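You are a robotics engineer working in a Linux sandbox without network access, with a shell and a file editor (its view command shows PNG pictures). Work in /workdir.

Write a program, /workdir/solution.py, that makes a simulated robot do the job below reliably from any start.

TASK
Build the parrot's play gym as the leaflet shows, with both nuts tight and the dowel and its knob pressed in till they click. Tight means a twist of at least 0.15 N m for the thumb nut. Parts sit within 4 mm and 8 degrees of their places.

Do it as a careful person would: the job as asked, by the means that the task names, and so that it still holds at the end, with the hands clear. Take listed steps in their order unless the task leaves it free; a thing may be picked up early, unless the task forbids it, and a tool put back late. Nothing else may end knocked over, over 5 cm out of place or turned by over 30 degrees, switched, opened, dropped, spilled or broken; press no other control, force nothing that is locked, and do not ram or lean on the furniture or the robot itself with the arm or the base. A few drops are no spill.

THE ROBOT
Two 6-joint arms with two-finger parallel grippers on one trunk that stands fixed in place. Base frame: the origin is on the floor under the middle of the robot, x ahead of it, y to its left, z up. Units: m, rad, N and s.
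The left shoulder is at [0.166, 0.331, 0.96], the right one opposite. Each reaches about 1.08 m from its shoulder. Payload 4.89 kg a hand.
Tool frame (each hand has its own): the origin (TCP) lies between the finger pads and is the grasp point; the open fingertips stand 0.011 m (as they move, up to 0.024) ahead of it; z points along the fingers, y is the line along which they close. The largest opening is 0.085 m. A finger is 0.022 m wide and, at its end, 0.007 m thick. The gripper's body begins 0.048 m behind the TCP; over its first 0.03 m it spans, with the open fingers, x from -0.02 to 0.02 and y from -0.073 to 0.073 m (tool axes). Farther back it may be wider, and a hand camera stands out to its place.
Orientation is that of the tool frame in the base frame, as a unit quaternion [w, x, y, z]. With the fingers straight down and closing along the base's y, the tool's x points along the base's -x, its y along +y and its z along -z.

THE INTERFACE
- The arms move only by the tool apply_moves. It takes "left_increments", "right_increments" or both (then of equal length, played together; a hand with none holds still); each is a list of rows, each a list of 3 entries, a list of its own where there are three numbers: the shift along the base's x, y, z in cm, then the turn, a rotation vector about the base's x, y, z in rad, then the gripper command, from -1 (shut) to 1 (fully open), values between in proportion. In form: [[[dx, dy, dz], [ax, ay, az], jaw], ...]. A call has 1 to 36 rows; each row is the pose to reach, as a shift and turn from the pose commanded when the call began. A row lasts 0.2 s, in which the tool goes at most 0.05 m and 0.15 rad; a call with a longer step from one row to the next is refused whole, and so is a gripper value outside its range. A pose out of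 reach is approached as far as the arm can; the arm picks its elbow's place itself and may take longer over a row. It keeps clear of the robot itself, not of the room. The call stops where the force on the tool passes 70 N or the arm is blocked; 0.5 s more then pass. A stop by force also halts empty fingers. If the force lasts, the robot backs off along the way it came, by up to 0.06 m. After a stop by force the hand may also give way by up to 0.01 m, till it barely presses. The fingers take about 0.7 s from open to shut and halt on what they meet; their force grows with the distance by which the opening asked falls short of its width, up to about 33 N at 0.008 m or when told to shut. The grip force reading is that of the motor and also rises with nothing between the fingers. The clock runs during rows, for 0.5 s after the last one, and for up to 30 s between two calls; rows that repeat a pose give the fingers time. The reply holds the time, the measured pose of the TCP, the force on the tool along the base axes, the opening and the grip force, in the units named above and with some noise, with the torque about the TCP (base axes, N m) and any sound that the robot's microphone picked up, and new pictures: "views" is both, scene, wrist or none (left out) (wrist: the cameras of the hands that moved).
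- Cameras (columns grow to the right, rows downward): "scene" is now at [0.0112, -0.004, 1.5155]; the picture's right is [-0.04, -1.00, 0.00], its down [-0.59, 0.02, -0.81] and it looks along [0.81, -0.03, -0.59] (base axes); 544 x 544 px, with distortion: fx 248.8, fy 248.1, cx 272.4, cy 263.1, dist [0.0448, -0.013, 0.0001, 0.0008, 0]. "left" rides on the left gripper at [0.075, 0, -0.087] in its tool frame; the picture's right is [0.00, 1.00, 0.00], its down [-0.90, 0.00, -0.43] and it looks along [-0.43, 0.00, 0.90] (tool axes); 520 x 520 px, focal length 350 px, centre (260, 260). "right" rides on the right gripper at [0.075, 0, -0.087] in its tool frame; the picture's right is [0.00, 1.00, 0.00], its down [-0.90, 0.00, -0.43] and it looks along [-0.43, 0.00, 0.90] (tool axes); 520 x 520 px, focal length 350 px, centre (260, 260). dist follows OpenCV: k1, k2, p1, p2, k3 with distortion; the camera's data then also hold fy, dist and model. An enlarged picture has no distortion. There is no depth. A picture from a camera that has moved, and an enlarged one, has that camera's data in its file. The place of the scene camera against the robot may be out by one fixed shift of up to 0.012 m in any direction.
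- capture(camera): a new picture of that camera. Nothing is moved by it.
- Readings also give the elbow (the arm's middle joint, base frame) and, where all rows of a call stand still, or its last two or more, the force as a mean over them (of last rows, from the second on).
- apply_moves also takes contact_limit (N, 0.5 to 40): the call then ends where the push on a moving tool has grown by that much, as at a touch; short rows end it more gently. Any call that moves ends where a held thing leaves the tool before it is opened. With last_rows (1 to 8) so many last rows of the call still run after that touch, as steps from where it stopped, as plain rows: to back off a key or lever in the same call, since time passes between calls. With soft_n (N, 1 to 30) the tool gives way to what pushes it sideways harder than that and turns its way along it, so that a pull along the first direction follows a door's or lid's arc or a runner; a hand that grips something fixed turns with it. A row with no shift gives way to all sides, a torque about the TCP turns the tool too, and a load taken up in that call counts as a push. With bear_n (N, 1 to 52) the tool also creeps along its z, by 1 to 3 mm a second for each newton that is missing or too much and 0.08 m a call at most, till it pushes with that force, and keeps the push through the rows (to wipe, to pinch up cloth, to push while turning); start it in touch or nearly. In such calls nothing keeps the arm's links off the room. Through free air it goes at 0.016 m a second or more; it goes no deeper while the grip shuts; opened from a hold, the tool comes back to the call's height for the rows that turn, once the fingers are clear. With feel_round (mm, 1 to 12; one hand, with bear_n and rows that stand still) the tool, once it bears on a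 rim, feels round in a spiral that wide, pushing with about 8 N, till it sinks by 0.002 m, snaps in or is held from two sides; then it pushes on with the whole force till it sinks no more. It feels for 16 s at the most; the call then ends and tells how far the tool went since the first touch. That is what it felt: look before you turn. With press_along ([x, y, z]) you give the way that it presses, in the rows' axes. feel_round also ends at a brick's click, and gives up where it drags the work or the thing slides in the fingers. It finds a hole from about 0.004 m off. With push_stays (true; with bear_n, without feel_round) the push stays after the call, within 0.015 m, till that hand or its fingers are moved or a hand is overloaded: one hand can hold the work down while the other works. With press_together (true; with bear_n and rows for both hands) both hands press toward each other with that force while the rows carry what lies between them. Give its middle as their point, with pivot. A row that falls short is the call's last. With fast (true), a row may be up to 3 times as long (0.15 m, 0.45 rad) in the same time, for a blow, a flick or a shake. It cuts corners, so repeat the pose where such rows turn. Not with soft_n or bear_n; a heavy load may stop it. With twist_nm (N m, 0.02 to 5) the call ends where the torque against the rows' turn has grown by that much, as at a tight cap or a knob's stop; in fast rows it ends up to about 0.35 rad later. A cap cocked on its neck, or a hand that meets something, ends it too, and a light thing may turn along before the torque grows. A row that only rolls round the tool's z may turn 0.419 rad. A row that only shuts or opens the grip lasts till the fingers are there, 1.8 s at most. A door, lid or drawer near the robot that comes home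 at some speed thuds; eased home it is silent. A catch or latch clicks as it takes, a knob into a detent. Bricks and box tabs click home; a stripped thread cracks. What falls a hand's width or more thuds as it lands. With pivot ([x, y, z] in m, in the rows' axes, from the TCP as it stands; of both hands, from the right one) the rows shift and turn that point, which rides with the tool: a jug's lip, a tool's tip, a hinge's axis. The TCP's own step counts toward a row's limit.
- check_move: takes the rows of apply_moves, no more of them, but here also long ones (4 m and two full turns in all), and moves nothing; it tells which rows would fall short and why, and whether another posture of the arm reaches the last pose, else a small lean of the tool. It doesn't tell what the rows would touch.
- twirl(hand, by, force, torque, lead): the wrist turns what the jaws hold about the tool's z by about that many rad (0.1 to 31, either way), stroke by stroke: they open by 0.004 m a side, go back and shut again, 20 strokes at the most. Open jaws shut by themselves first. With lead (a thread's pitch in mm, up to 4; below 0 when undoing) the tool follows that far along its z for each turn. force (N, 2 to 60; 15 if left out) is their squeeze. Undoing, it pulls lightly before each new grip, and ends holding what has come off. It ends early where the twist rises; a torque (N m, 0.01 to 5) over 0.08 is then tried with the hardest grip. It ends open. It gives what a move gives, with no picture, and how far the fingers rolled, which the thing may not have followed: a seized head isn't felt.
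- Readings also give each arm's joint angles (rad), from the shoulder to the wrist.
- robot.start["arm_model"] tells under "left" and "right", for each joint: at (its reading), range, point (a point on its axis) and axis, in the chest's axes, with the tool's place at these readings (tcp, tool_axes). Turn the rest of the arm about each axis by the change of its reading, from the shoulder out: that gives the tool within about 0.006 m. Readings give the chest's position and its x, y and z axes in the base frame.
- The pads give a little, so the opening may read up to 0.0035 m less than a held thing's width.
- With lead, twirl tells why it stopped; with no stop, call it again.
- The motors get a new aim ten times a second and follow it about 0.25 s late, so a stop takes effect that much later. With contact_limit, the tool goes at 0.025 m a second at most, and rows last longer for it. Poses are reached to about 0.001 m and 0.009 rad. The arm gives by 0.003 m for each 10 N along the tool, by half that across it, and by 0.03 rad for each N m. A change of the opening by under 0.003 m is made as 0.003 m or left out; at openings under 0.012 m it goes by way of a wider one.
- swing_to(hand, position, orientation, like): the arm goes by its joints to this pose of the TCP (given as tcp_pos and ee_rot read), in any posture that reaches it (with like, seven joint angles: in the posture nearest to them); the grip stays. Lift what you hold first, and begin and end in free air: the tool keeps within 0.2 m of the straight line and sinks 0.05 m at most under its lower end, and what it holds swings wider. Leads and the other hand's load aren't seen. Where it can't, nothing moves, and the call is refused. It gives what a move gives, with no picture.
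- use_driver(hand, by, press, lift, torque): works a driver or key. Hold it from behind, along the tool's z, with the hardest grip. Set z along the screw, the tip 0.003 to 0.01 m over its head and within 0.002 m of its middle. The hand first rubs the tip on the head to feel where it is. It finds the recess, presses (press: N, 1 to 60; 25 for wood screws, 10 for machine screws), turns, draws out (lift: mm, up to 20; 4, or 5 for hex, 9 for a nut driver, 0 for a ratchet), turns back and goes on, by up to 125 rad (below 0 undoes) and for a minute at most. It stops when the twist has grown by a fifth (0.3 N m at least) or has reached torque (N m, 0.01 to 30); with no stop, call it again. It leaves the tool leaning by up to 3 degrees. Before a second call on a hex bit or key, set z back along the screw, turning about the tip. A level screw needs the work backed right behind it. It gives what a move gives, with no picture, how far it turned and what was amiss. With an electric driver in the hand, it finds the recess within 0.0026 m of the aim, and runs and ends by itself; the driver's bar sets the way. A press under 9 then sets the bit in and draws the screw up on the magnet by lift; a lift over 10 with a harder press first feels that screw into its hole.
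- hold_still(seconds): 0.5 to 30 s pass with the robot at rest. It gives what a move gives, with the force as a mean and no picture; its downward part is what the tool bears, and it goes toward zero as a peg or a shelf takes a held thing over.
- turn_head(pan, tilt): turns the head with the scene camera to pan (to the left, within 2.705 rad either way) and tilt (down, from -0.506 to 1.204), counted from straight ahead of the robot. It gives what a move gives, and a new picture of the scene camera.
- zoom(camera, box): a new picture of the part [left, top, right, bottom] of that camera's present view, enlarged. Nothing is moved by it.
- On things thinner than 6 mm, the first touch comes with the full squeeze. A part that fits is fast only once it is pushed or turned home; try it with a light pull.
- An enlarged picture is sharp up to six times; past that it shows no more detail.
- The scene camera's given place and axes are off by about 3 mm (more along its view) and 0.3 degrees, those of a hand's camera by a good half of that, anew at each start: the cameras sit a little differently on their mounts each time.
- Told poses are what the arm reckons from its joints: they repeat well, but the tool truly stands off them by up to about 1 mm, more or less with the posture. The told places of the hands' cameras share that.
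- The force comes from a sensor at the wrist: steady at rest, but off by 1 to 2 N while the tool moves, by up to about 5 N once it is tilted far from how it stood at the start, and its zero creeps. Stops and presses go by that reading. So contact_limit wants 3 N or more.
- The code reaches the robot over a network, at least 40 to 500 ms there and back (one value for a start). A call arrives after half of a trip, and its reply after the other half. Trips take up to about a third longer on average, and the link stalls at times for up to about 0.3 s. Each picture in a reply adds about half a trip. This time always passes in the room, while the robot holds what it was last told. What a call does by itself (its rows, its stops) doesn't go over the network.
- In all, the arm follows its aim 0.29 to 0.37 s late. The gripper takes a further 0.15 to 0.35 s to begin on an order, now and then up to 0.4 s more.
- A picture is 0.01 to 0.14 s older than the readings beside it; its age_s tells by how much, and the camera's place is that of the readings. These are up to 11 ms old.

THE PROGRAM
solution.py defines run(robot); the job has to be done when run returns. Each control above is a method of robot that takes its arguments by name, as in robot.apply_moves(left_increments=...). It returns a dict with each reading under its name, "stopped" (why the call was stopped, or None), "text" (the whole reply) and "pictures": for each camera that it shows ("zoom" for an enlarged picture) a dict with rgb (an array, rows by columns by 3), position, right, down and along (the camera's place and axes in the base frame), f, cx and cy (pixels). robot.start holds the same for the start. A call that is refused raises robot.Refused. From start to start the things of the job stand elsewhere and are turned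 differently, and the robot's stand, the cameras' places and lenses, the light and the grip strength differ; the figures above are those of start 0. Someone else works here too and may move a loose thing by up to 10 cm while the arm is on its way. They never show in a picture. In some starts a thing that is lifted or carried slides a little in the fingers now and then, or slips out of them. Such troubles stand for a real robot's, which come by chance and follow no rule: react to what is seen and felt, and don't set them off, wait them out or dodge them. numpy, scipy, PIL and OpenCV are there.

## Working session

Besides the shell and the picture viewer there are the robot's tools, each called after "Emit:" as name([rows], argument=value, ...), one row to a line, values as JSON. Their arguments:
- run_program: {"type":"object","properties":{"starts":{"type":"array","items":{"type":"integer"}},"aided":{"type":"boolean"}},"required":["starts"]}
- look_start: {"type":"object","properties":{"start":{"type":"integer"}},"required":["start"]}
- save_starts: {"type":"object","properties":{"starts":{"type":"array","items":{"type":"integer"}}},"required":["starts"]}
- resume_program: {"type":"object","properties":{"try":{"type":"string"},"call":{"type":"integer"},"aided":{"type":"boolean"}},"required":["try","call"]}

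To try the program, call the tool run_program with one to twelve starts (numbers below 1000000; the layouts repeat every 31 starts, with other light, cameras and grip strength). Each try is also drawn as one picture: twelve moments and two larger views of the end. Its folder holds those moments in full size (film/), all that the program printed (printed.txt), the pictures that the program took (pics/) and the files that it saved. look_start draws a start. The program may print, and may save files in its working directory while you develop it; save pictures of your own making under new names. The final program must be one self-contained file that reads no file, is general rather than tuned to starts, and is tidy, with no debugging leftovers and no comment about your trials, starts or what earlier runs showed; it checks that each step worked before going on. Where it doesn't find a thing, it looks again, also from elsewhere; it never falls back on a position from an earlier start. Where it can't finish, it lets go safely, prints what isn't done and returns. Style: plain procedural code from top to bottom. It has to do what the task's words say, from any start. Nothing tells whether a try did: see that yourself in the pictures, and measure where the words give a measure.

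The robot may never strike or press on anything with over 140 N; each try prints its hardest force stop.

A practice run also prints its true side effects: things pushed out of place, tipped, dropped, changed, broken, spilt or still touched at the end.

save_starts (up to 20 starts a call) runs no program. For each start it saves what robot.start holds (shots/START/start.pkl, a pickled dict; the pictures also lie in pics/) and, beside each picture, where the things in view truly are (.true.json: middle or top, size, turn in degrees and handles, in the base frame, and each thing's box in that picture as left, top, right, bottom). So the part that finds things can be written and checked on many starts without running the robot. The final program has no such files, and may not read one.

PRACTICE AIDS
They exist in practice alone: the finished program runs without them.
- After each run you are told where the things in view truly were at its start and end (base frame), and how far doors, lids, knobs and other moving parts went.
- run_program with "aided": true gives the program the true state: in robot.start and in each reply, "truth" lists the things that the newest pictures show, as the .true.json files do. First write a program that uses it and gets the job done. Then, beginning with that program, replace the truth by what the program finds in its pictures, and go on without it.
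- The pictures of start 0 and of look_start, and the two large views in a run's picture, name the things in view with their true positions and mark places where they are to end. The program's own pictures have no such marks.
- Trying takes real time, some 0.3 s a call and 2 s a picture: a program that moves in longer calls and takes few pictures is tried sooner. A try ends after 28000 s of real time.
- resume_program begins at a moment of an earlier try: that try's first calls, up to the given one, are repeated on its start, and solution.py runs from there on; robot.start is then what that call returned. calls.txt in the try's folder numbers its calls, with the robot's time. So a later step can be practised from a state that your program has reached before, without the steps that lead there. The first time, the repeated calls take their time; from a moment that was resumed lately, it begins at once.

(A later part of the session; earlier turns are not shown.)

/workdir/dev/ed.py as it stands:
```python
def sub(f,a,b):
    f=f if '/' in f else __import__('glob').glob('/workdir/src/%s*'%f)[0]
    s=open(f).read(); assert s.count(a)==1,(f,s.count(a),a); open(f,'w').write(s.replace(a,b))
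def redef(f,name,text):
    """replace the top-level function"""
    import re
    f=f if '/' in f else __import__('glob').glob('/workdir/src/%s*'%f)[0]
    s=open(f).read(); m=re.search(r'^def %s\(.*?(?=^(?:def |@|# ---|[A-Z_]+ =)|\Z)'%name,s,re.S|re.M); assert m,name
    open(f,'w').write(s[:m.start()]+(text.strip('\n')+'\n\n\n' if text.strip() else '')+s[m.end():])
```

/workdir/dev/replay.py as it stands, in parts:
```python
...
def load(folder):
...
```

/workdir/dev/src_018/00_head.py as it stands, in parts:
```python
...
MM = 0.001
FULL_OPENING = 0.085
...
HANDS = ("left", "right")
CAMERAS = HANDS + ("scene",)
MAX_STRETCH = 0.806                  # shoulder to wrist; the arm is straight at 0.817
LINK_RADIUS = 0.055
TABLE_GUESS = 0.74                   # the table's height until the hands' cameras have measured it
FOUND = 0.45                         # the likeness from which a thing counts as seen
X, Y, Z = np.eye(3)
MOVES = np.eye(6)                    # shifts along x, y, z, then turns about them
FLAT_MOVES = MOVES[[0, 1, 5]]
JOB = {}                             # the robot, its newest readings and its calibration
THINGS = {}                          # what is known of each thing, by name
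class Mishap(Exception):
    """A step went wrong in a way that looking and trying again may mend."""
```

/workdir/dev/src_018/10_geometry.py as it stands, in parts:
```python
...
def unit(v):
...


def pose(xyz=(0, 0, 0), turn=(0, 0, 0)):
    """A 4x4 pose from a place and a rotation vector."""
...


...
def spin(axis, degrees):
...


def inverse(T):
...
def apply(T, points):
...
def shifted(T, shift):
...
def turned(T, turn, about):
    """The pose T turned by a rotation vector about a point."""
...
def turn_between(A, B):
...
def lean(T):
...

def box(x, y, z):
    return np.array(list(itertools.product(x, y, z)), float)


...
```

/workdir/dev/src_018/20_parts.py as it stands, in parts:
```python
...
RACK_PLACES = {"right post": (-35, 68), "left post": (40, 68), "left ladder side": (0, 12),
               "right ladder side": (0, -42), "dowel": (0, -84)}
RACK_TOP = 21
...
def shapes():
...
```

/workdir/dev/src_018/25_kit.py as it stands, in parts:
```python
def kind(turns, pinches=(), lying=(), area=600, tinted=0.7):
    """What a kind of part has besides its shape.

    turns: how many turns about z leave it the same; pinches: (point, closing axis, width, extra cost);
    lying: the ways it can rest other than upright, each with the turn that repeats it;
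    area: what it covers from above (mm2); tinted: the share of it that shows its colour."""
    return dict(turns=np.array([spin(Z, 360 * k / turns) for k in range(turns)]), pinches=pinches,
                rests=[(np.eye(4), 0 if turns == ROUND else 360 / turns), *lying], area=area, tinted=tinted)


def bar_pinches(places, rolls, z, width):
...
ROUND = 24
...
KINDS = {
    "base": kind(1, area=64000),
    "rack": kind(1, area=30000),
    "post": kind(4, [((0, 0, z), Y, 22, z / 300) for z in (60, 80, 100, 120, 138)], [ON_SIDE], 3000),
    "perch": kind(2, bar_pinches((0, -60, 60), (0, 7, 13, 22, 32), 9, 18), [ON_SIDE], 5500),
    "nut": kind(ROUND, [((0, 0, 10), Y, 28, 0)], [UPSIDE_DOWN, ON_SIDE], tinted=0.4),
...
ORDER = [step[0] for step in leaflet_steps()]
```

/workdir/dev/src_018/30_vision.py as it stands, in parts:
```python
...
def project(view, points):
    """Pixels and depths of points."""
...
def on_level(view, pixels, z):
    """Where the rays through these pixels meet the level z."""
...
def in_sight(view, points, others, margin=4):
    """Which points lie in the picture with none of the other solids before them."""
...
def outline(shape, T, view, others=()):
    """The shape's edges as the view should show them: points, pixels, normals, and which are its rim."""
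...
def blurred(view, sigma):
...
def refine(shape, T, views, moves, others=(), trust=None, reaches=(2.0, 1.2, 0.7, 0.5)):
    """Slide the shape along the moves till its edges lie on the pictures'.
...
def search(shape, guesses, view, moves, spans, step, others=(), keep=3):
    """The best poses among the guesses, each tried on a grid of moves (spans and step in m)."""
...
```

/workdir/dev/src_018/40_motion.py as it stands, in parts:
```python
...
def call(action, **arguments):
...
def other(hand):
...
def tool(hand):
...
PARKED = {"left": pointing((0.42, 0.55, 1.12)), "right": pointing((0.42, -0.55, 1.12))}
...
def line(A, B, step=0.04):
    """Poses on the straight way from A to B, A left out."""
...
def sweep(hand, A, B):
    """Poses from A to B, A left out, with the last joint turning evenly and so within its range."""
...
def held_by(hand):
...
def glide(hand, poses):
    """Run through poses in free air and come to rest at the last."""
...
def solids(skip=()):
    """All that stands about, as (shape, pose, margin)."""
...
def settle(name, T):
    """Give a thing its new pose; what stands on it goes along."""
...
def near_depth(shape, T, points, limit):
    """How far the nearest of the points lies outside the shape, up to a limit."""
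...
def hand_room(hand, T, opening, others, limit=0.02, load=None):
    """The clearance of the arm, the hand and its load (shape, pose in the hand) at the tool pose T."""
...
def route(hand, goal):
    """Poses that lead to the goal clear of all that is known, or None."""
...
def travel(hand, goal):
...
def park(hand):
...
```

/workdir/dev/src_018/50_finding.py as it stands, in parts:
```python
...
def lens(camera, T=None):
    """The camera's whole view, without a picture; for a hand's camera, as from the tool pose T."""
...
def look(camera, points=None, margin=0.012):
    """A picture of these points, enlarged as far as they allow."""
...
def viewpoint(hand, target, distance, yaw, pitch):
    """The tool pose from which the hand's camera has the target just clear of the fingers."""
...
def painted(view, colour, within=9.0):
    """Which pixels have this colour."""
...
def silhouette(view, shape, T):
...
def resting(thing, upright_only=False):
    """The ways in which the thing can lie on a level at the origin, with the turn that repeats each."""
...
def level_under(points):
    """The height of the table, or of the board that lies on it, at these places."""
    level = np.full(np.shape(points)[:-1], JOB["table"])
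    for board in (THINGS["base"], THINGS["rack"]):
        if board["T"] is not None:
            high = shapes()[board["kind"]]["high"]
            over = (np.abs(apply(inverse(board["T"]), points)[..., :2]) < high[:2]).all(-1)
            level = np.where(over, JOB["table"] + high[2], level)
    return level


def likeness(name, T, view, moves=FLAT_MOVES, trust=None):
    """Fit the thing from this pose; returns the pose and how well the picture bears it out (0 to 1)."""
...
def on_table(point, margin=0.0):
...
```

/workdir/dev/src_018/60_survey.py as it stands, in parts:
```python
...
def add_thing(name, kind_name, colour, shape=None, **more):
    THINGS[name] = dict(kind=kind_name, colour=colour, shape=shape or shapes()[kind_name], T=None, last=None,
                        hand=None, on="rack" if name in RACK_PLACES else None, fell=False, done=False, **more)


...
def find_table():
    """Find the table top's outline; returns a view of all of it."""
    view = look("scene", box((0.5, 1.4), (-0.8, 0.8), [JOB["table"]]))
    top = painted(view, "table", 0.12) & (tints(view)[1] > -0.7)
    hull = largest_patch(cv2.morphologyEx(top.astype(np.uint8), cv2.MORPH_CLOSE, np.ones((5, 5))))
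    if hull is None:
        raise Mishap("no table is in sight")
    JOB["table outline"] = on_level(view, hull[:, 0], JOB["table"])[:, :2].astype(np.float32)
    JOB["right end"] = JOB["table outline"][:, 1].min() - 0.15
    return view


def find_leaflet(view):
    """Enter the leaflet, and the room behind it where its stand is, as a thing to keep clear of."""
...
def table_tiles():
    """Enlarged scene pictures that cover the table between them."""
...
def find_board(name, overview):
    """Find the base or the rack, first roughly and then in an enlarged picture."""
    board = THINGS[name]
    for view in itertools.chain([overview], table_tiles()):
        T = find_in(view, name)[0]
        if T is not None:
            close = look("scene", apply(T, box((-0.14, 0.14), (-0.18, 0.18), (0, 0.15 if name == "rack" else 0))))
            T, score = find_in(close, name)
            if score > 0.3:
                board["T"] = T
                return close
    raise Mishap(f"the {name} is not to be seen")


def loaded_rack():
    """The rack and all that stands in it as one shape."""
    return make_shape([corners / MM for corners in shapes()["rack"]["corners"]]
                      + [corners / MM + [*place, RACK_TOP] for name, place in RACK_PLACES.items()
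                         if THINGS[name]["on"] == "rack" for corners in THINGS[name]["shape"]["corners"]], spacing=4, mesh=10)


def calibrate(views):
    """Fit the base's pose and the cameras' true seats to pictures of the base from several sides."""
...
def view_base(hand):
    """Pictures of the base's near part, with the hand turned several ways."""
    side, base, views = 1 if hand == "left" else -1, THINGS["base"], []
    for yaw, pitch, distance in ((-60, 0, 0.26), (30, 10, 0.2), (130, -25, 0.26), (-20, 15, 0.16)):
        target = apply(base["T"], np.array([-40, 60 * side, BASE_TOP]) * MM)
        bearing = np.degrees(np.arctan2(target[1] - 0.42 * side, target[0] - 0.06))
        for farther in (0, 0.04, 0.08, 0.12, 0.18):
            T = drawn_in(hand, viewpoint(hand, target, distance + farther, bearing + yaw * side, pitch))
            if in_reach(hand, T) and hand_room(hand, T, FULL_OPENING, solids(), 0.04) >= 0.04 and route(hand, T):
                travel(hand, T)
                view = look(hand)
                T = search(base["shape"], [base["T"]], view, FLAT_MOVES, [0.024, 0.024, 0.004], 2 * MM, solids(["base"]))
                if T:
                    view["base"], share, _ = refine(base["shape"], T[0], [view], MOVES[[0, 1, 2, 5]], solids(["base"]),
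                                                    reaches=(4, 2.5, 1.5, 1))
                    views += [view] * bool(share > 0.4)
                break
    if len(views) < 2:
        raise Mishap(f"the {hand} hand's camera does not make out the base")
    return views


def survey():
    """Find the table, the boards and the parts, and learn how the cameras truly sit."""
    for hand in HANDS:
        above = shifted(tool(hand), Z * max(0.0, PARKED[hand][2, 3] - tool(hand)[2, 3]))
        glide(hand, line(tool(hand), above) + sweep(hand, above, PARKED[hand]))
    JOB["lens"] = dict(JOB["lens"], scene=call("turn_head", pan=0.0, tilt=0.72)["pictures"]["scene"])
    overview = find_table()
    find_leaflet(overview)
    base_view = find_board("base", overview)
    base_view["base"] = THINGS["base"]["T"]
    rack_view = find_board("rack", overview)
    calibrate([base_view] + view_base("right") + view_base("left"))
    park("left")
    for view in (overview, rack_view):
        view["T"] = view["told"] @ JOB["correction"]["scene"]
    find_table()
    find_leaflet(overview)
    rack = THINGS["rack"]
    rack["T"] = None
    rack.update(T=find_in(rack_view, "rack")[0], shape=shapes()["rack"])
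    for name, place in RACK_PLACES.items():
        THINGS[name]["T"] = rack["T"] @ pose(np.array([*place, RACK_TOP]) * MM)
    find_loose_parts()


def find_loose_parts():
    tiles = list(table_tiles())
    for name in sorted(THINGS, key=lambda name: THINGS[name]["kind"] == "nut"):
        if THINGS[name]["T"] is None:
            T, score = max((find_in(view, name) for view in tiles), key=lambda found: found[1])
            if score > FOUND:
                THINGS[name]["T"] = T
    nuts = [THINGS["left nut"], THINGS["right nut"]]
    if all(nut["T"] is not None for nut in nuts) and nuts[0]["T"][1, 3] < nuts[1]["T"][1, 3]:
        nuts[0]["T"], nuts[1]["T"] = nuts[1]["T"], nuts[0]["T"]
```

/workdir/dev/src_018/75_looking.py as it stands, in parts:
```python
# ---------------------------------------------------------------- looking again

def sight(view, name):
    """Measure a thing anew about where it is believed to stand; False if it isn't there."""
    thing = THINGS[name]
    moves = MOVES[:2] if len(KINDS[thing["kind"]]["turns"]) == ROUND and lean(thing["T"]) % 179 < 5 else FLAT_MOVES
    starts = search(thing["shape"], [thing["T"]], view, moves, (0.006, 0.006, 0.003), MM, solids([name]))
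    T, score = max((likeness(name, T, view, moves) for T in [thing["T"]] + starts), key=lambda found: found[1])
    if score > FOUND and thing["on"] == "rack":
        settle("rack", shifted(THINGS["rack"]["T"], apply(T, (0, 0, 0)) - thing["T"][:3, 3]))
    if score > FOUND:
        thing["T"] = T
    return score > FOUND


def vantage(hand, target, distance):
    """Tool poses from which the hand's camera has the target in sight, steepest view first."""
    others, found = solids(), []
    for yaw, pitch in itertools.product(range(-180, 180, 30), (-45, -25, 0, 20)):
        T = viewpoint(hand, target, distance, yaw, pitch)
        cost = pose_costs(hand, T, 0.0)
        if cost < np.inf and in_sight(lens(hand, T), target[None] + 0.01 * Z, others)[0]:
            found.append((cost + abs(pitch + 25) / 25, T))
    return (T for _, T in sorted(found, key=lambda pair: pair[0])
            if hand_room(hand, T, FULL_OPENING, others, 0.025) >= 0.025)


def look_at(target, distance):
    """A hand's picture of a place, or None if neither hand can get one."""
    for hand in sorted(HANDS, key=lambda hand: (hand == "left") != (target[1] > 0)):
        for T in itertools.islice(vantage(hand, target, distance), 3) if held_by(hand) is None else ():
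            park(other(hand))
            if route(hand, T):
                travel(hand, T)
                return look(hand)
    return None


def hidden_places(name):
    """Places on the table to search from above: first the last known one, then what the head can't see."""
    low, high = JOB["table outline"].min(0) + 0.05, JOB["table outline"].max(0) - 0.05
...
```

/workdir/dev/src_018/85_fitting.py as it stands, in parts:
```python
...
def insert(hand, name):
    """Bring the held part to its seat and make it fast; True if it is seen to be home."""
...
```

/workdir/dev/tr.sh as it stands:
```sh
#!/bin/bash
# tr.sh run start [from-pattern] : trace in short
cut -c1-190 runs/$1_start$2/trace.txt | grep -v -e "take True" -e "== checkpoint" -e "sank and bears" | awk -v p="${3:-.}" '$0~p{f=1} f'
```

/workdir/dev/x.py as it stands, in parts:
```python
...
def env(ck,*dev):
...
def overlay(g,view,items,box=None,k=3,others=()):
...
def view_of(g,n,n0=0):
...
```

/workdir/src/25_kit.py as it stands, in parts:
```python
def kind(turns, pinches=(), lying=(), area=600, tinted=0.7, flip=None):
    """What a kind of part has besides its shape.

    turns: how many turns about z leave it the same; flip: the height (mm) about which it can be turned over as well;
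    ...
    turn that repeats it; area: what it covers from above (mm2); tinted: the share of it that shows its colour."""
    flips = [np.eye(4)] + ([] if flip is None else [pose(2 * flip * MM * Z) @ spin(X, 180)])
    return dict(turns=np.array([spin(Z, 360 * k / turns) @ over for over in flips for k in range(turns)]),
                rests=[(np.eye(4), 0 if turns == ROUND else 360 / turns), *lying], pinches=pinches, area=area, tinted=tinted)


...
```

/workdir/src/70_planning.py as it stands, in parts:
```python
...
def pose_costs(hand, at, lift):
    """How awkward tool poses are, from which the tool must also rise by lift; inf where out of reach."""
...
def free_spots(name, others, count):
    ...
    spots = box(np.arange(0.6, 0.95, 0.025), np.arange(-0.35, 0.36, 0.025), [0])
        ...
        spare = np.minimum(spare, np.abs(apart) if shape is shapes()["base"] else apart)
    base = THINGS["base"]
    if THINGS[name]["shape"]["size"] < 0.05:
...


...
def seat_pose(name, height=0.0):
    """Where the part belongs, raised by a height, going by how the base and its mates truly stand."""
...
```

View /workdir/dev/a.png

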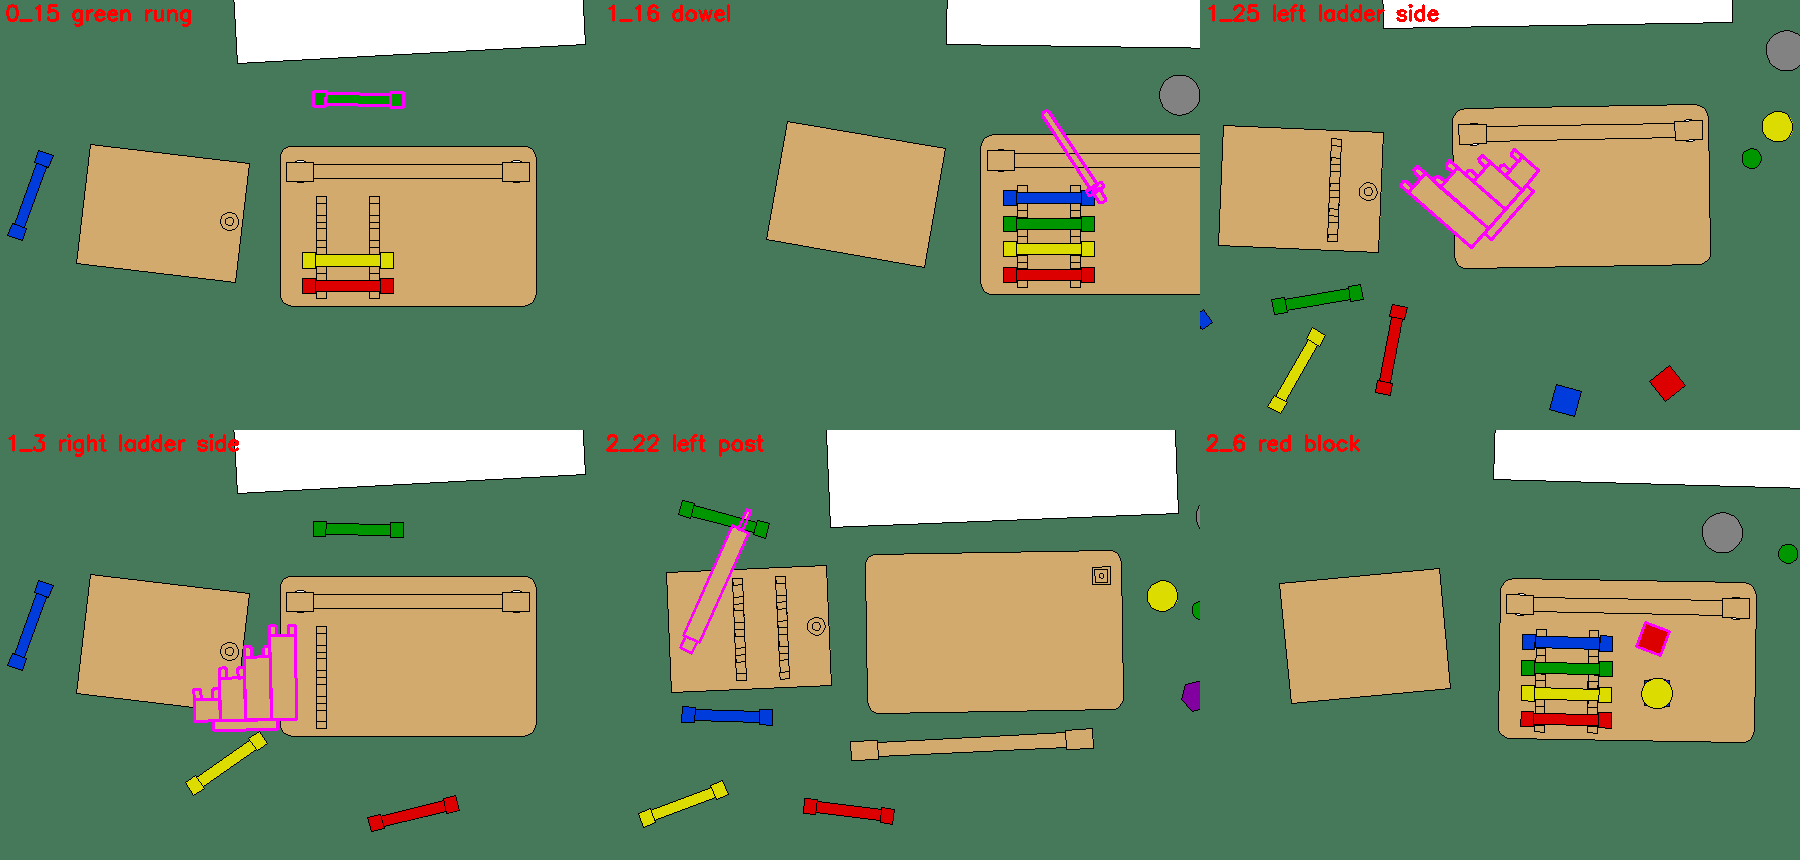

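```bash
cd /workdir && dev/tr.sh 018 1 "plan left nut" | head -24 && python - <<'E'
import sys; sys.path.insert(0,'dev')
from replay import *
np.set_printoptions(precision=1,suppress=True,linewidth=170)
from scipy.spatial.transform import Rotation as R
it=load('runs/018_start1')
n=0
for i,(a,k,r) in enumerate(it):
    if a=='apply_moves' and 'twist_nm' in k:
        h='left' if 'left_increments' in k else 'right'; b=it[i-1][2]
        def az(r):
            w,x,y,z=r[h+'_ee_rot']; v=R.from_quat([x,y,z,w]).as_matrix()[:,1]; return round(np.degrees(np.arctan2(v[1],v[0])))
        print(i,'closed',az(b),np.array(b[h+'_wrist_force']),round(b[h+'_opening']*1000,1),'| end',az(r),np.array(r[h+'_wrist_force']),round(r[h+'_opening']*1000,1),round(r[h+'_wrist_torque'][2],2),'| open',np.array(it[i+1][2][h+'_wrist_force']),bool(r['stopped']))
E
```

```text
[83 206s] plan left nut left c2.5 t10 a-27 undr s0.569 -> t10 a16 undr s0.769  grip [-2. -0. 30.] (1s)
[85 210s]  sight left nut True d(-0.6 0.8 0.0 | 0.0 0.0 0.0) true?
[91 222s]  in hand 0.80 0.80 0.80 d(0.0 -0.1 -0.0 | -0.0 0.0 0.0) true? 
[93 225s]  in hand 0.82 0.82 0.82 d(-0.0 -0.0 -0.0 | -0.0 0.0 0.0) true? 
[94 228s]  lower short 5.8 dF [-0.3  0.1  0.7] stopped
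[157 433s]   twist drop 0.28
[157 433s]  tight after 63 calls F[-0.2 -0.3 -0.2] T[-0.02 -0.04  0.  ] o36.4 short 0.0
[160 436s]  base True d(2.9 -1.1 0.0 | 0.0 0.0 0.1) ERR(-0.7 3.6 0.2 t0)
[160 436s]  inspect False 0.25 (rival 0.18) d(-0.0 -0.2 -0.2 | 0.0 0.0 0.0) 
[166 450s]  locate left nut True (871.6 242.7 753.7 y144.9 l90.0)
[166 450s] plan left nut None
[166 450s] MISHAP in advance there is no grip that brings the left nut to its place
[166 450s] plan left nut None
[166 450s] MISHAP in advance there is no grip that brings the left nut to its place
[166 450s] plan left nut None
[166 450s] MISHAP in advance there is no grip that brings the left nut to its place
[166 450s] plan left nut None
[166 450s] MISHAP in advance there is no grip that brings the left nut to its place
[166 450s] GAVE UP left nut
95 closed 106 [-0.5  0.3  1.1] 27.5 | end 3 [-0.2 -0.1  0.2] 27.5 0.03 | open [-0.6 -0.2  0.1] False
99 closed 150 [0.  0.1 1. ] 26.5 | end 3 [-0.2 -0.1  0.6] 26.5 0.01 | open [-0.2  0.1  0.2] False
103 closed 150 [-0.1  0.3  0.1] 27.2 | end 2 [-0.9 -0.1  0.2] 27.2 0.04 | open [-0.9  0.  -0.1] False
107 closed 150 [0.3 0.1 0.1] 28.1 | end 3 [-0.9 -0.1  0. ] 28.1 0.04 | open [-0.7 -0.2 -0.3] False
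111 closed 150 [ 0.  -0.2  0.5] 27.2 | end 2 [-0.4  0.3  0.4] 27.2 0.01 | open [-0.2  0.6  0. ] False
115 closed 150 [-0.2  0.2 -0.2] 25.9 | end 2 [-0.6  0.1  0.6] 25.9 0.03 | open [-0.3  0.   0.2] False
119 closed 150 [-0.6  0.6 -0.2] 27.5 | end 2 [-0.7 -0.4 -0.2] 27.5 0.03 | open [-0.7 -0.1  0.1] False
123 closed 150 [-0.1  0.1  0.1] 28.1 | end 2 [-0.4 -0.2  0.2] 28.1 0.02 | open [-0.3  0.2 -0.1] False
127 closed 150 [-0.1 -0.1  0.2] 26.8 | end 2 [0.  0.1 0.2] 26.8 0.03 | open [-0.3 -0.2 -0.1] False
131 closed 150 [0.1 0.  0.6] 26.8 | end 2 [ 0.3  0.2 -0.1] 25.9 0.02 | open [-0.5  0.   0. ] False
135 closed 150 [0.2 0.3 0. ] 27.5 | end 3 [ 0.7 -0.3  0.1] 27.5 0.02 | open [ 0.  -0.3  0.4] False
139 closed 150 [0.1 0.6 0.6] 28.1 | end 2 [ 0.4  0.  -0.3] 28.1 0.03 | open [-0.5 -0.1  0.4] False
143 closed 150 [-0.1  0.   0.3] 27.2 | end 2 [-0.2  0.2  0.2] 27.2 0.02 | open [-0.5  0.3 -0.2] False
147 closed 151 [0.3 0.6 0.9] 25.9 | end 3 [-0.3 -0.3  0.2] 25.9 0.03 | open [-0.7  0.1  0.3] False
151 closed 150 [0.3 0.1 0.2] 27.5 | end 2 [-0.7  0.4  0.6] 25.9 -0.04 | open [-0.5  0.  -0.3] False
155 closed 150 [-0.7  0.3  0. ] 27.5 | end 107 [-0.8 -0.1  0.1] 25.9 0.0 | open [ 1.1 -2.3  0. ] True
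```

```bash
cd /workdir && python - <<'E'
import sys; sys.path.insert(0,'dev')
from x import *
np.set_printoptions(precision=2,suppress=True,linewidth=170)
it=load('runs/018_start1')
for i in (91,93,160,162,163,164,166):
    r=it[i][2]
    if r.get('truth'):
        T=r['truth']['things'] if isinstance(r['truth'],dict) else r['truth']
        print(i,[(t['name'][:9],t['centre'],t['yaw'],t['tilt']) for t in T if t['name'] in('play gym base','perch post','long perch')])
for i in range(153,160):
    r=it[i][2]; print(i,np.array(r['left_tcp_pos'])*1000,np.array(r['left_wrist_force']),np.array(r['left_wrist_torque']),r['left_opening'],r['stopped'],len(it[i][1]['left_increments']))
g=env('runs/018_start1/ck/83.pkl'); TH=g['THINGS']
ims=[overlay(g,view_of(g,n),[(TH[k]['shape'],TH[k]['T']) for k in('base','left post','perch')],None,2)[100:900,120:920] for n in (93,160)]
cv2.imwrite('dev/a.png',np.hstack(ims))
E
```

```text
91 [('play gym ', [0.847, 0.06, 0.752], -89.0, 0), ('perch pos', [0.916, -0.074, 0.844], -89.0, 0), ('perch pos', [0.914, 0.196, 0.844], -89.0, 0), ('long perc', [0.915, 0.061, 0.924], -89.0, 0)]
93 [('play gym ', [0.847, 0.06, 0.752], -89.0, 0), ('perch pos', [0.916, -0.074, 0.844], -89.0, 0), ('perch pos', [0.914, 0.196, 0.844], -89.0, 0), ('long perc', [0.915, 0.061, 0.924], -89.0, 0)]
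160 [('play gym ', [0.85, 0.055, 0.752], -89.0, 0), ('perch pos', [0.921, -0.079, 0.845], -89.0, 1), ('perch pos', [0.916, 0.191, 0.845], -91.0, 0), ('long perc', [0.92, 0.056, 0.924], -89.0, 0)]
162 [('play gym ', [0.85, 0.055, 0.752], -89.0, 0), ('perch pos', [0.921, -0.079, 0.845], -89.0, 1), ('perch pos', [0.916, 0.191, 0.845], -91.0, 0), ('long perc', [0.92, 0.056, 0.924], -89.0, 0)]
163 [('play gym ', [0.85, 0.055, 0.752], -89.0, 0), ('perch pos', [0.921, -0.079, 0.845], -89.0, 1), ('perch pos', [0.916, 0.191, 0.845], -91.0, 0), ('long perc', [0.92, 0.056, 0.924], -89.0, 0)]
164 [('play gym ', [0.85, 0.055, 0.752], -89.0, 0), ('perch pos', [0.921, -0.079, 0.845], -89.0, 1), ('perch pos', [0.916, 0.191, 0.845], -91.0, 0), ('long perc', [0.92, 0.056, 0.924], -89.0, 0)]
166 [('play gym ', [0.85, 0.055, 0.752], -89.0, 0), ('perch pos', [0.921, -0.079, 0.845], -89.0, 1), ('perch pos', [0.916, 0.191, 0.845], -91.0, 0), ('long perc', [0.92, 0.056, 0.924], -89.0, 0)]
153 [912.3 193.7 964.6] [ 0.4  0.6 -0.3] [-0.07  0.04  0.01] 0.0364 None 23
154 [912.3 193.7 964.7] [-0.7  0.3  0. ] [-0.03 -0.1  -0.02] 0.0275 None 1
155 [911.5 194.  963.9] [-0.8 -0.1  0.1] [-0.08  0.    0.  ] 0.0259 stopped in row 7 (left hand): the torque grew by the amount asked; the commanded pose is now the measured one 22
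156 [911.9 194.5 964. ] [ 1.1 -2.3  0. ] [-0.28 -0.13  0.28] 0.0259 None 6
157 [911.  194.7 964. ] [-0.2 -0.3 -0.2] [-0.02 -0.04  0.  ] 0.0364 None 1
158 [911.  194.8 964.1] [-0.2 -0.2 -0.1] [-0.02 -0.06  0.  ] 0.0364 None 1
159 [905.1 192.6 999.8] [-0.3  0.2  0.7] [-0.02 -0.04 -0.01] 0.036 None 4
```

```bash
cd /workdir && python - <<'E'
import sys; sys.path.insert(0,'dev')
from ed import *
# ---- kit
sub('25','''    flips = [np.eye(4)] + ([] if flip is None else [pose(2 * flip * MM * Z) @ spin(X, 180)])
    return dict(turns=np.array([spin(Z, 360 * k / turns) @ over for over in flips for k in range(turns)]),
                rests=[(np.eye(4), 0 if turns == ROUND else 360 / turns), *lying], pinches=pinches, area=area, tinted=tinted)
''','''    return dict(turns=np.array([spin(Z, 360 * k / turns) for k in range(turns)]), pinches=pinches,
                flips=[np.eye(4)] + ([] if flip is None else [pose(2 * flip * MM * Z) @ spin(X, 180)]),
                rests=[(np.eye(4), 0 if turns == ROUND else 360 / turns), *lying], area=area, tinted=tinted)
''')
# ---- finding
redef('50','find_in','''
def patches(view, name):
    """The largest patches of pixels that have the thing's colour and that nothing else accounts for."""
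    thing = THINGS[name]
    mask = painted(view, thing["colour"])
    for other_name, known in THINGS.items():
        alike = known["colour"] == thing["colour"] or known["kind"] in ("leaflet", "cup", "nut")
        if other_name != name and known["T"] is not None and alike:
            covered = cv2.dilate(silhouette(view, known["shape"], known["T"]).astype(np.uint8), np.ones((7, 7))) > 0
            if thing["fell"] and other_name in BOARDS:
                covered &= ~view.get("changed", covered)
            mask = mask & ~covered
    mask = cv2.morphologyEx(mask.astype(np.uint8), cv2.MORPH_OPEN, np.ones((3, 3)))
    _, labels, stats, _ = cv2.connectedComponentsWithStats(cv2.morphologyEx(mask, cv2.MORPH_CLOSE, np.ones((5, 5))))
    return [np.argwhere(labels == label)[:, ::-1] for label in 1 + np.argsort(-stats[1:, 4])[:8]]


def find_in(view, name):
    """Search the whole view for a thing; returns the likeliest pose and its likeness for each patch and way to rest."""
    thing, others, found = THINGS[name], solids([name]), []
    shape = thing["shape"]
    for pixels in patches(view, name):
        level = level_under(on_level(view, pixels.mean(0), JOB["table"] + 0.025))
        for rest, period in resting(thing, not thing["fell"]):
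            spots = on_level(view, pixels, level + apply(rest, shape["middle"])[2])
            middle = (spots.min(0) + spots.max(0)) / 2
            scale = view["f"] / project(view, middle)[1]
            if not on_table(middle) or len(pixels) < 0.12 * KINDS[thing["kind"]]["area"] * (scale * MM) ** 2:
                continue
            extent = np.ptp(spots, axis=0)[:2] / 2
            spans = np.minimum(np.abs(extent.max() - shape["size"]) + 0.15 * shape["size"] + 0.008, 0.2) * np.ones(2)
            step = float(np.clip(shape["size"] / 25, 1.5 * MM, 4 * MM))
            yaws = np.arange(0, period, np.degrees(2 * step / shape["size"])) if period else [0]
            guesses = [pose([*middle[:2], level]) @ spin(Z, yaw) @ rest for yaw in yaws]
            fits = [likeness(name, refine(shape, T, [view], FLAT_MOVES, others, reaches=(2 * step / MM, step / MM))[0], view)
                    for T in search(shape, guesses, view, MOVES[:2], spans, step, others)]
            found += [likeliest(fits)]
    return found


def likeliest(fits):
    """The best of some (pose, likeness) pairs."""
    return max(fits, key=lambda fit: fit[1], default=(None, 0.0))
''')
sub('50','for board in (THINGS["base"], THINGS["rack"]):','for board in map(THINGS.get, BOARDS):')
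sub('00','CAMERAS = HANDS + ("scene",)\n','CAMERAS = HANDS + ("scene",)\nBOARDS = ("base", "rack")\n')
# ---- survey
sub('60','T = find_in(view, name)[0]\n','T = likeliest(find_in(view, name))[0]\n')
sub('60','T, score = find_in(close, name)','T, score = likeliest(find_in(close, name))')
sub('60','fell=False, done=False, **more)','fell=False, done=False, fast=False,\n                        doubt=False, **more)')
s=open('src/60_survey.py').read()
s=s[:s.index('    if len(views) < 2:')]+'''    return views


def learn_cameras(overview):
    """Learn from the base how the cameras truly sit; False if it wasn't made out or was moved meanwhile."""
    base, told = THINGS["base"], JOB["correction"].copy()
    base["T"] = THINGS["rack"]["T"] = None
    first = find_board("base", overview)
    first["base"] = base["T"]
    find_board("rack", overview)
    views = [view_base(hand) for hand in HANDS[::-1]]
    park("left")
    T, score = likeness("base", base["T"], look("scene", apply(base["T"], base["shape"]["cloud"])))
    if min(map(len, views)) < 2 or score < SURE or farthest(base["shape"], T, base["T"]) > MM:
        return False
    calibrate([first] + views[0] + views[1])
    return True


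def survey():
    """Find the table, the boards and the parts, and learn how the cameras truly sit."""
    for hand in HANDS:
        above = shifted(tool(hand), Z * max(0.0, PARKED[hand][2, 3] - tool(hand)[2, 3]))
        glide(hand, line(tool(hand), above) + sweep(hand, above, PARKED[hand]))
    JOB["lens"] = dict(JOB["lens"], scene=call("turn_head", pan=0.0, tilt=0.72)["pictures"]["scene"])
    if not any(learn_cameras(find_table()) for _ in range(3)):
        raise Mishap("the hands' cameras do not make out the base")
    rack = THINGS["rack"]
    rack["T"] = None
    find_board("rack", find_table())
    rack["shape"] = shapes()["rack"]
    for name in RACK_PLACES:
        THINGS[name]["T"] = rack_pose(name)
    JOB["tiles"] = list(table_tiles())
    for name in sorted(THINGS, key=lambda name: THINGS[name]["kind"] == "nut"):
        if THINGS[name]["T"] is None:
            T, score = likeliest([fit for view in JOB["tiles"] for fit in find_in(view, name)])
            THINGS[name]["T"] = T if score > FOUND else None
    nuts = [THINGS["left nut"], THINGS["right nut"]]
    if all(nut["T"] is not None for nut in nuts) and nuts[0]["T"][1, 3] < nuts[1]["T"][1, 3]:
        nuts[0]["T"], nuts[1]["T"] = nuts[1]["T"], nuts[0]["T"]


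'''
s=s.replace('base, told = THINGS["base"], JOB["correction"].copy()','base = THINGS["base"]')
s=s.replace('''    JOB["right end"] = JOB["table outline"][:, 1].min() - 0.15
    return view''','''    JOB["right end"] = JOB["table outline"][:, 1].min() - 0.15
    find_leaflet(view)
    return view''').replace('''"""Find the table top's outline; returns a view of all of it."""''','''"""Find the table top's outline and the leaflet; returns a view of all of it."""''')
s=s.replace('''def loaded_rack():''','''def rack_pose(name):
    return THINGS["rack"]["T"] @ pose(np.array([*RACK_PLACES[name], RACK_TOP]) * MM)


def loaded_rack():''')
open('src/60_survey.py','w').write(s)
sub('00','X, Y, Z = np.eye(3)','SURE = 0.65                          # the likeness from which one picture is enough\nX, Y, Z = np.eye(3)')
sub('10','def box(x, y, z):','''def farthest(shape, A, B):
    """How far at most the shape's corners lie apart between two poses."""
    return np.linalg.norm(apply(A, shape["cloud"]) - apply(B, shape["cloud"]), axis=1).max()


def box(x, y, z):''')

open('src/75_looking.py','w').write('''# ---------------------------------------------------------------- looking again

def sight(view, name):
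    """Measure a thing anew about where it is believed to stand; False if it isn't there."""
    thing = THINGS[name]
    moves = MOVES[:2] if len(KINDS[thing["kind"]]["turns"]) == ROUND and lean(thing["T"]) % 179 < 5 else FLAT_MOVES
    starts = search(thing["shape"], [thing["T"]], view, moves, (0.006, 0.006, 0.003), MM, solids([name]))
    T, score = likeliest([likeness(name, T, view, moves) for T in [thing["T"]] + starts])
    if score < FOUND or farthest(thing["shape"], T, thing["T"]) > 0.004 and score < SURE:
        return False
    if thing["on"] == "rack":
        settle("rack", shifted(THINGS["rack"]["T"], (T - thing["T"])[:3, 3]))
    thing["T"] = T
    return True


def vantage(hand, points, unlike):
    """Tool poses from which the hand's camera has the points in sight, and not along the line unlike; best first."""
    others, found, target = solids(), [], (points.min(0) + points.max(0)) / 2
    distance = 0.2 + 0.7 * np.linalg.norm(points - target, axis=1).max()
    for yaw, pitch, farther in itertools.product(range(-180, 180, 30), (-45, -25, 0, 20, 45), (0, 0.1)):
        T = viewpoint(hand, target, distance + farther, yaw, pitch)
        view = lens(hand, T)
        cost = pose_costs(hand, T, 0.0) + abs(pitch + 25) / 25 + 10 * farther
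        if cost < np.inf and unit(target - view["T"][:3, 3]) @ unlike < 0.85:
            found.append((cost + 12 * (1 - in_sight(view, points[::1 + len(points) // 40], others).mean()), T))
    return (T for _, T in sorted(found, key=lambda pair: pair[0])
            if hand_room(hand, T, FULL_OPENING, others, 0.025) >= 0.025)


def look_at(points, unlike=0 * Z):
    """A hand's picture of some points, or None if neither hand can get one."""
    for hand in sorted(HANDS, key=lambda hand: (hand == "left") != (points[:, 1].mean() > 0)):
        for T in itertools.islice(vantage(hand, points, unlike), 3) if held_by(hand) is None else ():
            park(other(hand))
            if route(hand, T):
                travel(hand, T)
                return look(hand, points, 0.06)
    return None


def look_round():
    """The head's pictures of the table with both arms out of the way, marked where they differ from the kept ones."""
    for hand in HANDS:
        park(hand)
    tiles = list(table_tiles())
    for view, before in zip(tiles, JOB["tiles"]):
        change = np.log((blurred(view, 1)[0] + 6) / (blurred(before, 1)[0] + 6))
        changed = (np.abs(change - np.median(change, (0, 1))).max(2) > 0.09).astype(np.uint8)
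        changed = cv2.morphologyEx(changed, cv2.MORPH_OPEN, np.ones((2, 2)))
        view["changed"] = cv2.morphologyEx(changed, cv2.MORPH_CLOSE, np.ones((13, 13))) > 0
    return tiles


def hidden_places(name):
    """Places on the table to search from above: first the last known one, then what the head can't see."""
    low, high = JOB["table outline"].min(0) + 0.05, JOB["table outline"].max(0) - 0.05
    spots = box(np.arange(low[0], min(high[0], 1.16), 0.02), np.arange(low[1], high[1], 0.02), [0])
    spots[:, 2] = level_under(spots) + 0.012
    others = solids([name])
    spots = spots[[all(near_depth(shape, T, spot[None], MM) > 0 for shape, T, _ in others) for spot in spots]]
    worth = np.where(in_sight(lens("scene"), spots, others), 0.03, 1.0)
    if THINGS[name]["last"] is not None:
        worth *= 1 + 20 * np.exp(-np.linalg.norm(spots[:, :2] - THINGS[name]["last"][:2, 3], axis=1) / 0.08)
    near = np.linalg.norm(spots[:, None, :2] - spots[:, :2], axis=2) < 0.11
    for _ in range(14):
        best = (near @ worth).argmax()
        yield spots[near[best]]
        worth[near[best]] *= 0.01


def usual_places(name):
    """Where a lost part may be without lying loose: where it was, at its seat or in the rack."""
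    thing = THINGS[name]
    places = [] if thing["last"] is None or thing["fell"] else [thing["last"]]
    if name in RACK_PLACES:
        places.append(rack_pose(name))
    if thing["fell"]:
        period = KINDS[thing["kind"]]["rests"][0][1] if "dowel" in thing["mates"] else 0
        places += [seat_pose(name, thing["stop"]) @ spin(Z, yaw) for yaw in np.arange(0, period or 1, 15)]
    return places


def confirm(name, guesses, first):
    """Check poses found in one view against a second view; the two together tell how high and how tipped it lies."""
    shape, others = THINGS[name]["shape"], solids([name])
    middle = apply(guesses[0], shape["middle"])
    ray = unit(middle - first["T"][:3, 3])
    second = look_at(apply(guesses[0], shape["skin"]), ray)
    if second is None:
        return None, 0.0

    def fit(T, moves):
        T = refine(shape, T, [first, second], moves, others, reaches=(5, 3, 2, 1.2, 0.7))[0]
        scores = [likeness(name, T, view, MOVES, [0.3 * MM] * 3 + [0.002] * 3)[1] for view in (first, second)]
        sunk = apply(T, shape["cloud"])[:, 2].min() < JOB["table"] - 0.003
        return T, 0.0 if sunk else np.sqrt(np.prod(scores)) + 0.07 * (moves is FLAT_MOVES)

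    fits = [fit(T, FLAT_MOVES) for T in guesses]
    for T in guesses:
        length = T[:3, (shape["high"] - shape["low"]).argmax()]
        across = unit(np.cross(ray, length))
        tipped = [turned(turned(T, length * roll, middle), across * tip, middle)
                  for tip in np.arange(-0.7, 0.7, 0.005 / shape["size"]) for roll in (0, -0.35, 0.35)]
        shifts, spans = np.c_[[ray, length, across], np.zeros((3, 3))], (0.06, 0.2 * shape["size"], 0.003)
        fits += [fit(U, MOVES) for U in search(shape, tipped, second, shifts, spans, 2 * MM, others, 4)]
    return likeliest(fits)


def locate(name, tiles):
    """Search for a part in the head's pictures, then from above with the hands' cameras; False if it isn't found."""
    thing = THINGS[name]
    thing.update(last=thing["last"] if thing["T"] is None else thing["T"], T=None, on=None, done=False)
    middle = thing["shape"]["middle"]
    for views in itertools.chain([tiles], ([look_at(place)] for place in hidden_places(name))):
        finds = [(*fit, view) for view in views if view
                 for fit in find_in(view, name) + [likeness(name, T, view) for T in usual_places(name)]]
        finds = sorted((find for find in finds if find[1] > 0.5 * FOUND), key=lambda find: -find[1])
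        for _ in range(3):
            if not finds:
                break
            best, _, view = finds[0]
            close = [np.linalg.norm(apply(T, middle) - apply(best, middle)) < 0.04 for T, _, _ in finds]
            T, score = confirm(name, [find[0] for find, near in zip(finds, close) if near and find[2] is view][:3], view)
            if score > FOUND + 0.1:
                in_rack = name in RACK_PLACES and farthest(thing["shape"], T, rack_pose(name)) < 0.008
                thing.update(T=T, doubt=False, on="rack" if in_rack else "base" if over_seat(name, T) else None)
                return True
            finds = [find for find, near in zip(finds, close) if not near]
    return False


def locate_board(name):
    """Find the base or the rack again, with all that stands on it."""
    board, riders = THINGS[name], [thing for thing in THINGS.values() if thing["on"] == name]
    places = [inverse(board["T"]) @ thing["T"] for thing in riders]
    before = board["T"]
    for thing in riders + [board]:
        thing["T"] = None
    try:
        board["shape"] = loaded_rack() if name == "rack" else board["shape"]
        find_board(name, look("scene", box((0.5, 1.4), (-0.8, 0.8), [JOB["table"]])))
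    finally:
        board.update(shape=shapes()[name], doubt=False, T=before if board["T"] is None else board["T"])
        for thing, place in zip(riders, places):
            thing["T"] = board["T"] @ place


def take_stock():
    """Look round, and find anew whatever is missing, in doubt or no longer where it was; returns the pictures."""
    tiles = look_round()
    for name in [*BOARDS, *ORDER]:
        thing = THINGS[name]
        if thing["T"] is None or thing["hand"] or thing["doubt"] and name not in BOARDS:
            continue
        view, pixels = max(((view, outline(thing["shape"], thing["T"], view, solids([name]))["pixels"]) for view in tiles),
                           key=lambda pair: len(pair[1]))
        if thing["doubt"] or len(pixels) > 15 and view["changed"][tuple(pixels.astype(int).T[::-1])].mean() > 0.3:
            T, score = likeness(name, thing["T"], view)
            thing["doubt"] |= score < (SURE if name in BOARDS else FOUND) or farthest(thing["shape"], T, thing["T"]) > 0.004
        if thing["doubt"] and name in BOARDS:
            locate_board(name)
    for name in ORDER:
        thing = THINGS[name]
        if thing["doubt"] and thing["done"]:
            view = look_at(apply(thing["T"], thing["shape"]["skin"]))
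            thing.update(done=view is None or inspect(view, name), doubt=False)
        if (thing["doubt"] or thing["T"] is None) and not locate(name, tiles):
            raise Mishap(f"the {name} is nowhere to be seen")
    return tiles


# ---------------------------------------------------------------- measuring at the seat

def fit_in_hand(view, name):
    """See how the part sits between the pads: as it was taken, slid down, or swung round as well."""
    thing, others = THINGS[name], solids()
    start, closing = view["tool"] @ thing["in_hand"], view["tool"][:3, 1]
    up = unit(Z - closing * closing[2])
    moves = np.kron(np.eye(2), [np.cross(closing, up), up, closing])[[0, 1, 5, 2, 3, 4]]

    def best_fit(guesses, trust, doubt):
        fits = [refine(thing["shape"], T, [view], moves, others, trust) for T in guesses]
        return likeliest([(start, 0.0)] + [(T, share * count / (count + 5) - doubt) for T, share, count in fits])

    lowered = [shifted(start, -up * drop) for drop in np.arange(0.002, 0.032, 0.0025)]
    fits = [best_fit([start], (1.2 * MM, 0.2 * MM, 0.003, 0.7 * MM, 0.003, 0.003), 0.0),
            best_fit(lowered, (0.5 * MM, 2 * MM, 0.002, 0.7 * MM, 0.003, 0.003), 0.06)]
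    if likeliest(fits)[1] < 0.83:
        swung = [turned(T, closing * angle, view["tool"][:3, 3])
                 for T in [start] + lowered[1::3] for angle in np.radians(np.arange(-45, 46, 3))]
        fits.append(best_fit(search(thing["shape"], swung, view, moves[:2], (0.006, 0.004), MM, others, 8),
                             (4 * MM, 4 * MM, 0.05, 0.7 * MM, 0.02, 0.02), 0.17))
    T = likeliest(fits)[0]
    thing.update(T=T, in_hand=inverse(view["tool"]) @ T)


def fit_base(view, held=()):
    """Measure the base anew if enough of it is in the view; False if it isn't where it was."""
    base, others = THINGS["base"], solids(["base"]) + list(held)
    starts = [base["T"]] + search(base["shape"], [base["T"]], view, FLAT_MOVES, (0.009, 0.009, 0.004), 1.5 * MM, others)
    fits = [refine(base["shape"], T, [view], FLAT_MOVES, others, (3 * MM, 3 * MM, 0.01), (4, 2.5, 1.5, 0.8, 0.5))
            for T in starts]
    T, share, count = max(fits, key=lambda fit: fit[1] + 0.05 * (fit is fits[0]))
    if count >= 60 and share > 0.5:
        settle("base", T)
    base["doubt"] = count >= 60 and share <= 0.5
    return not base["doubt"]


def fit_mate(view, name, held=()):
    """Measure how a built-in part stands and leans across the line of sight."""
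    thing = THINGS[name]
    foot = thing["T"][:3, 3]
    across = unit(np.cross(Z, foot - view["T"][:3, 3]))
    axis = np.cross(across, Z)
    moves = np.array([[*np.cross(foot - apply(thing["T"], thing["shape"]["middle"]), axis), *axis], [*across, 0, 0, 0]])
    T, share, count = refine(thing["shape"], thing["T"], [view], moves, solids([name]) + list(held), (0.008, 0.6 * MM),
                             (3, 1.5, 1, 0.7, 0.5))
    if count >= 20 and share > 0.35:
        thing["T"] = T


def over_seat(name, T):
    """Whether the part, at this pose, is at its seat or on the way into it."""
    offset = (T - seat_pose(name))[:3, 3]
    return lean(T) < 10 and np.linalg.norm(offset[:2]) < 0.005 and offset[2] < THINGS[name]["entry"] + 0.004


def inspect(view, name):
    """Measure how a part sits at its seat; True if it is home, False if it is askew or isn't there."""
    thing = THINGS[name]
    fit_base(view)
    seat, trust = seat_pose(name), (0.7 * MM, 0.7 * MM, 2 * MM, 0.02, 0.02, 0.03)
    fits = [likeness(name, shifted(seat, Z * height), view, MOVES, trust)
            for height in np.arange(0, thing["entry"] + 0.006, 0.003)]
    T, score = max(fits, key=lambda fit: fit[1] + 0.05 * (fit is fits[0]))
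    if score < FOUND:
        thing.update(last=seat, T=None, on=None, fell=True)
        return False
    home = abs(T[2, 3] - seat[2, 3]) < 2.8 * MM and np.linalg.norm(turn_between(T, seat)) < np.radians(6)
    thing.update(T=seat if home else T, on="base")
    return home


''')
E
```

```text
(no output)
```

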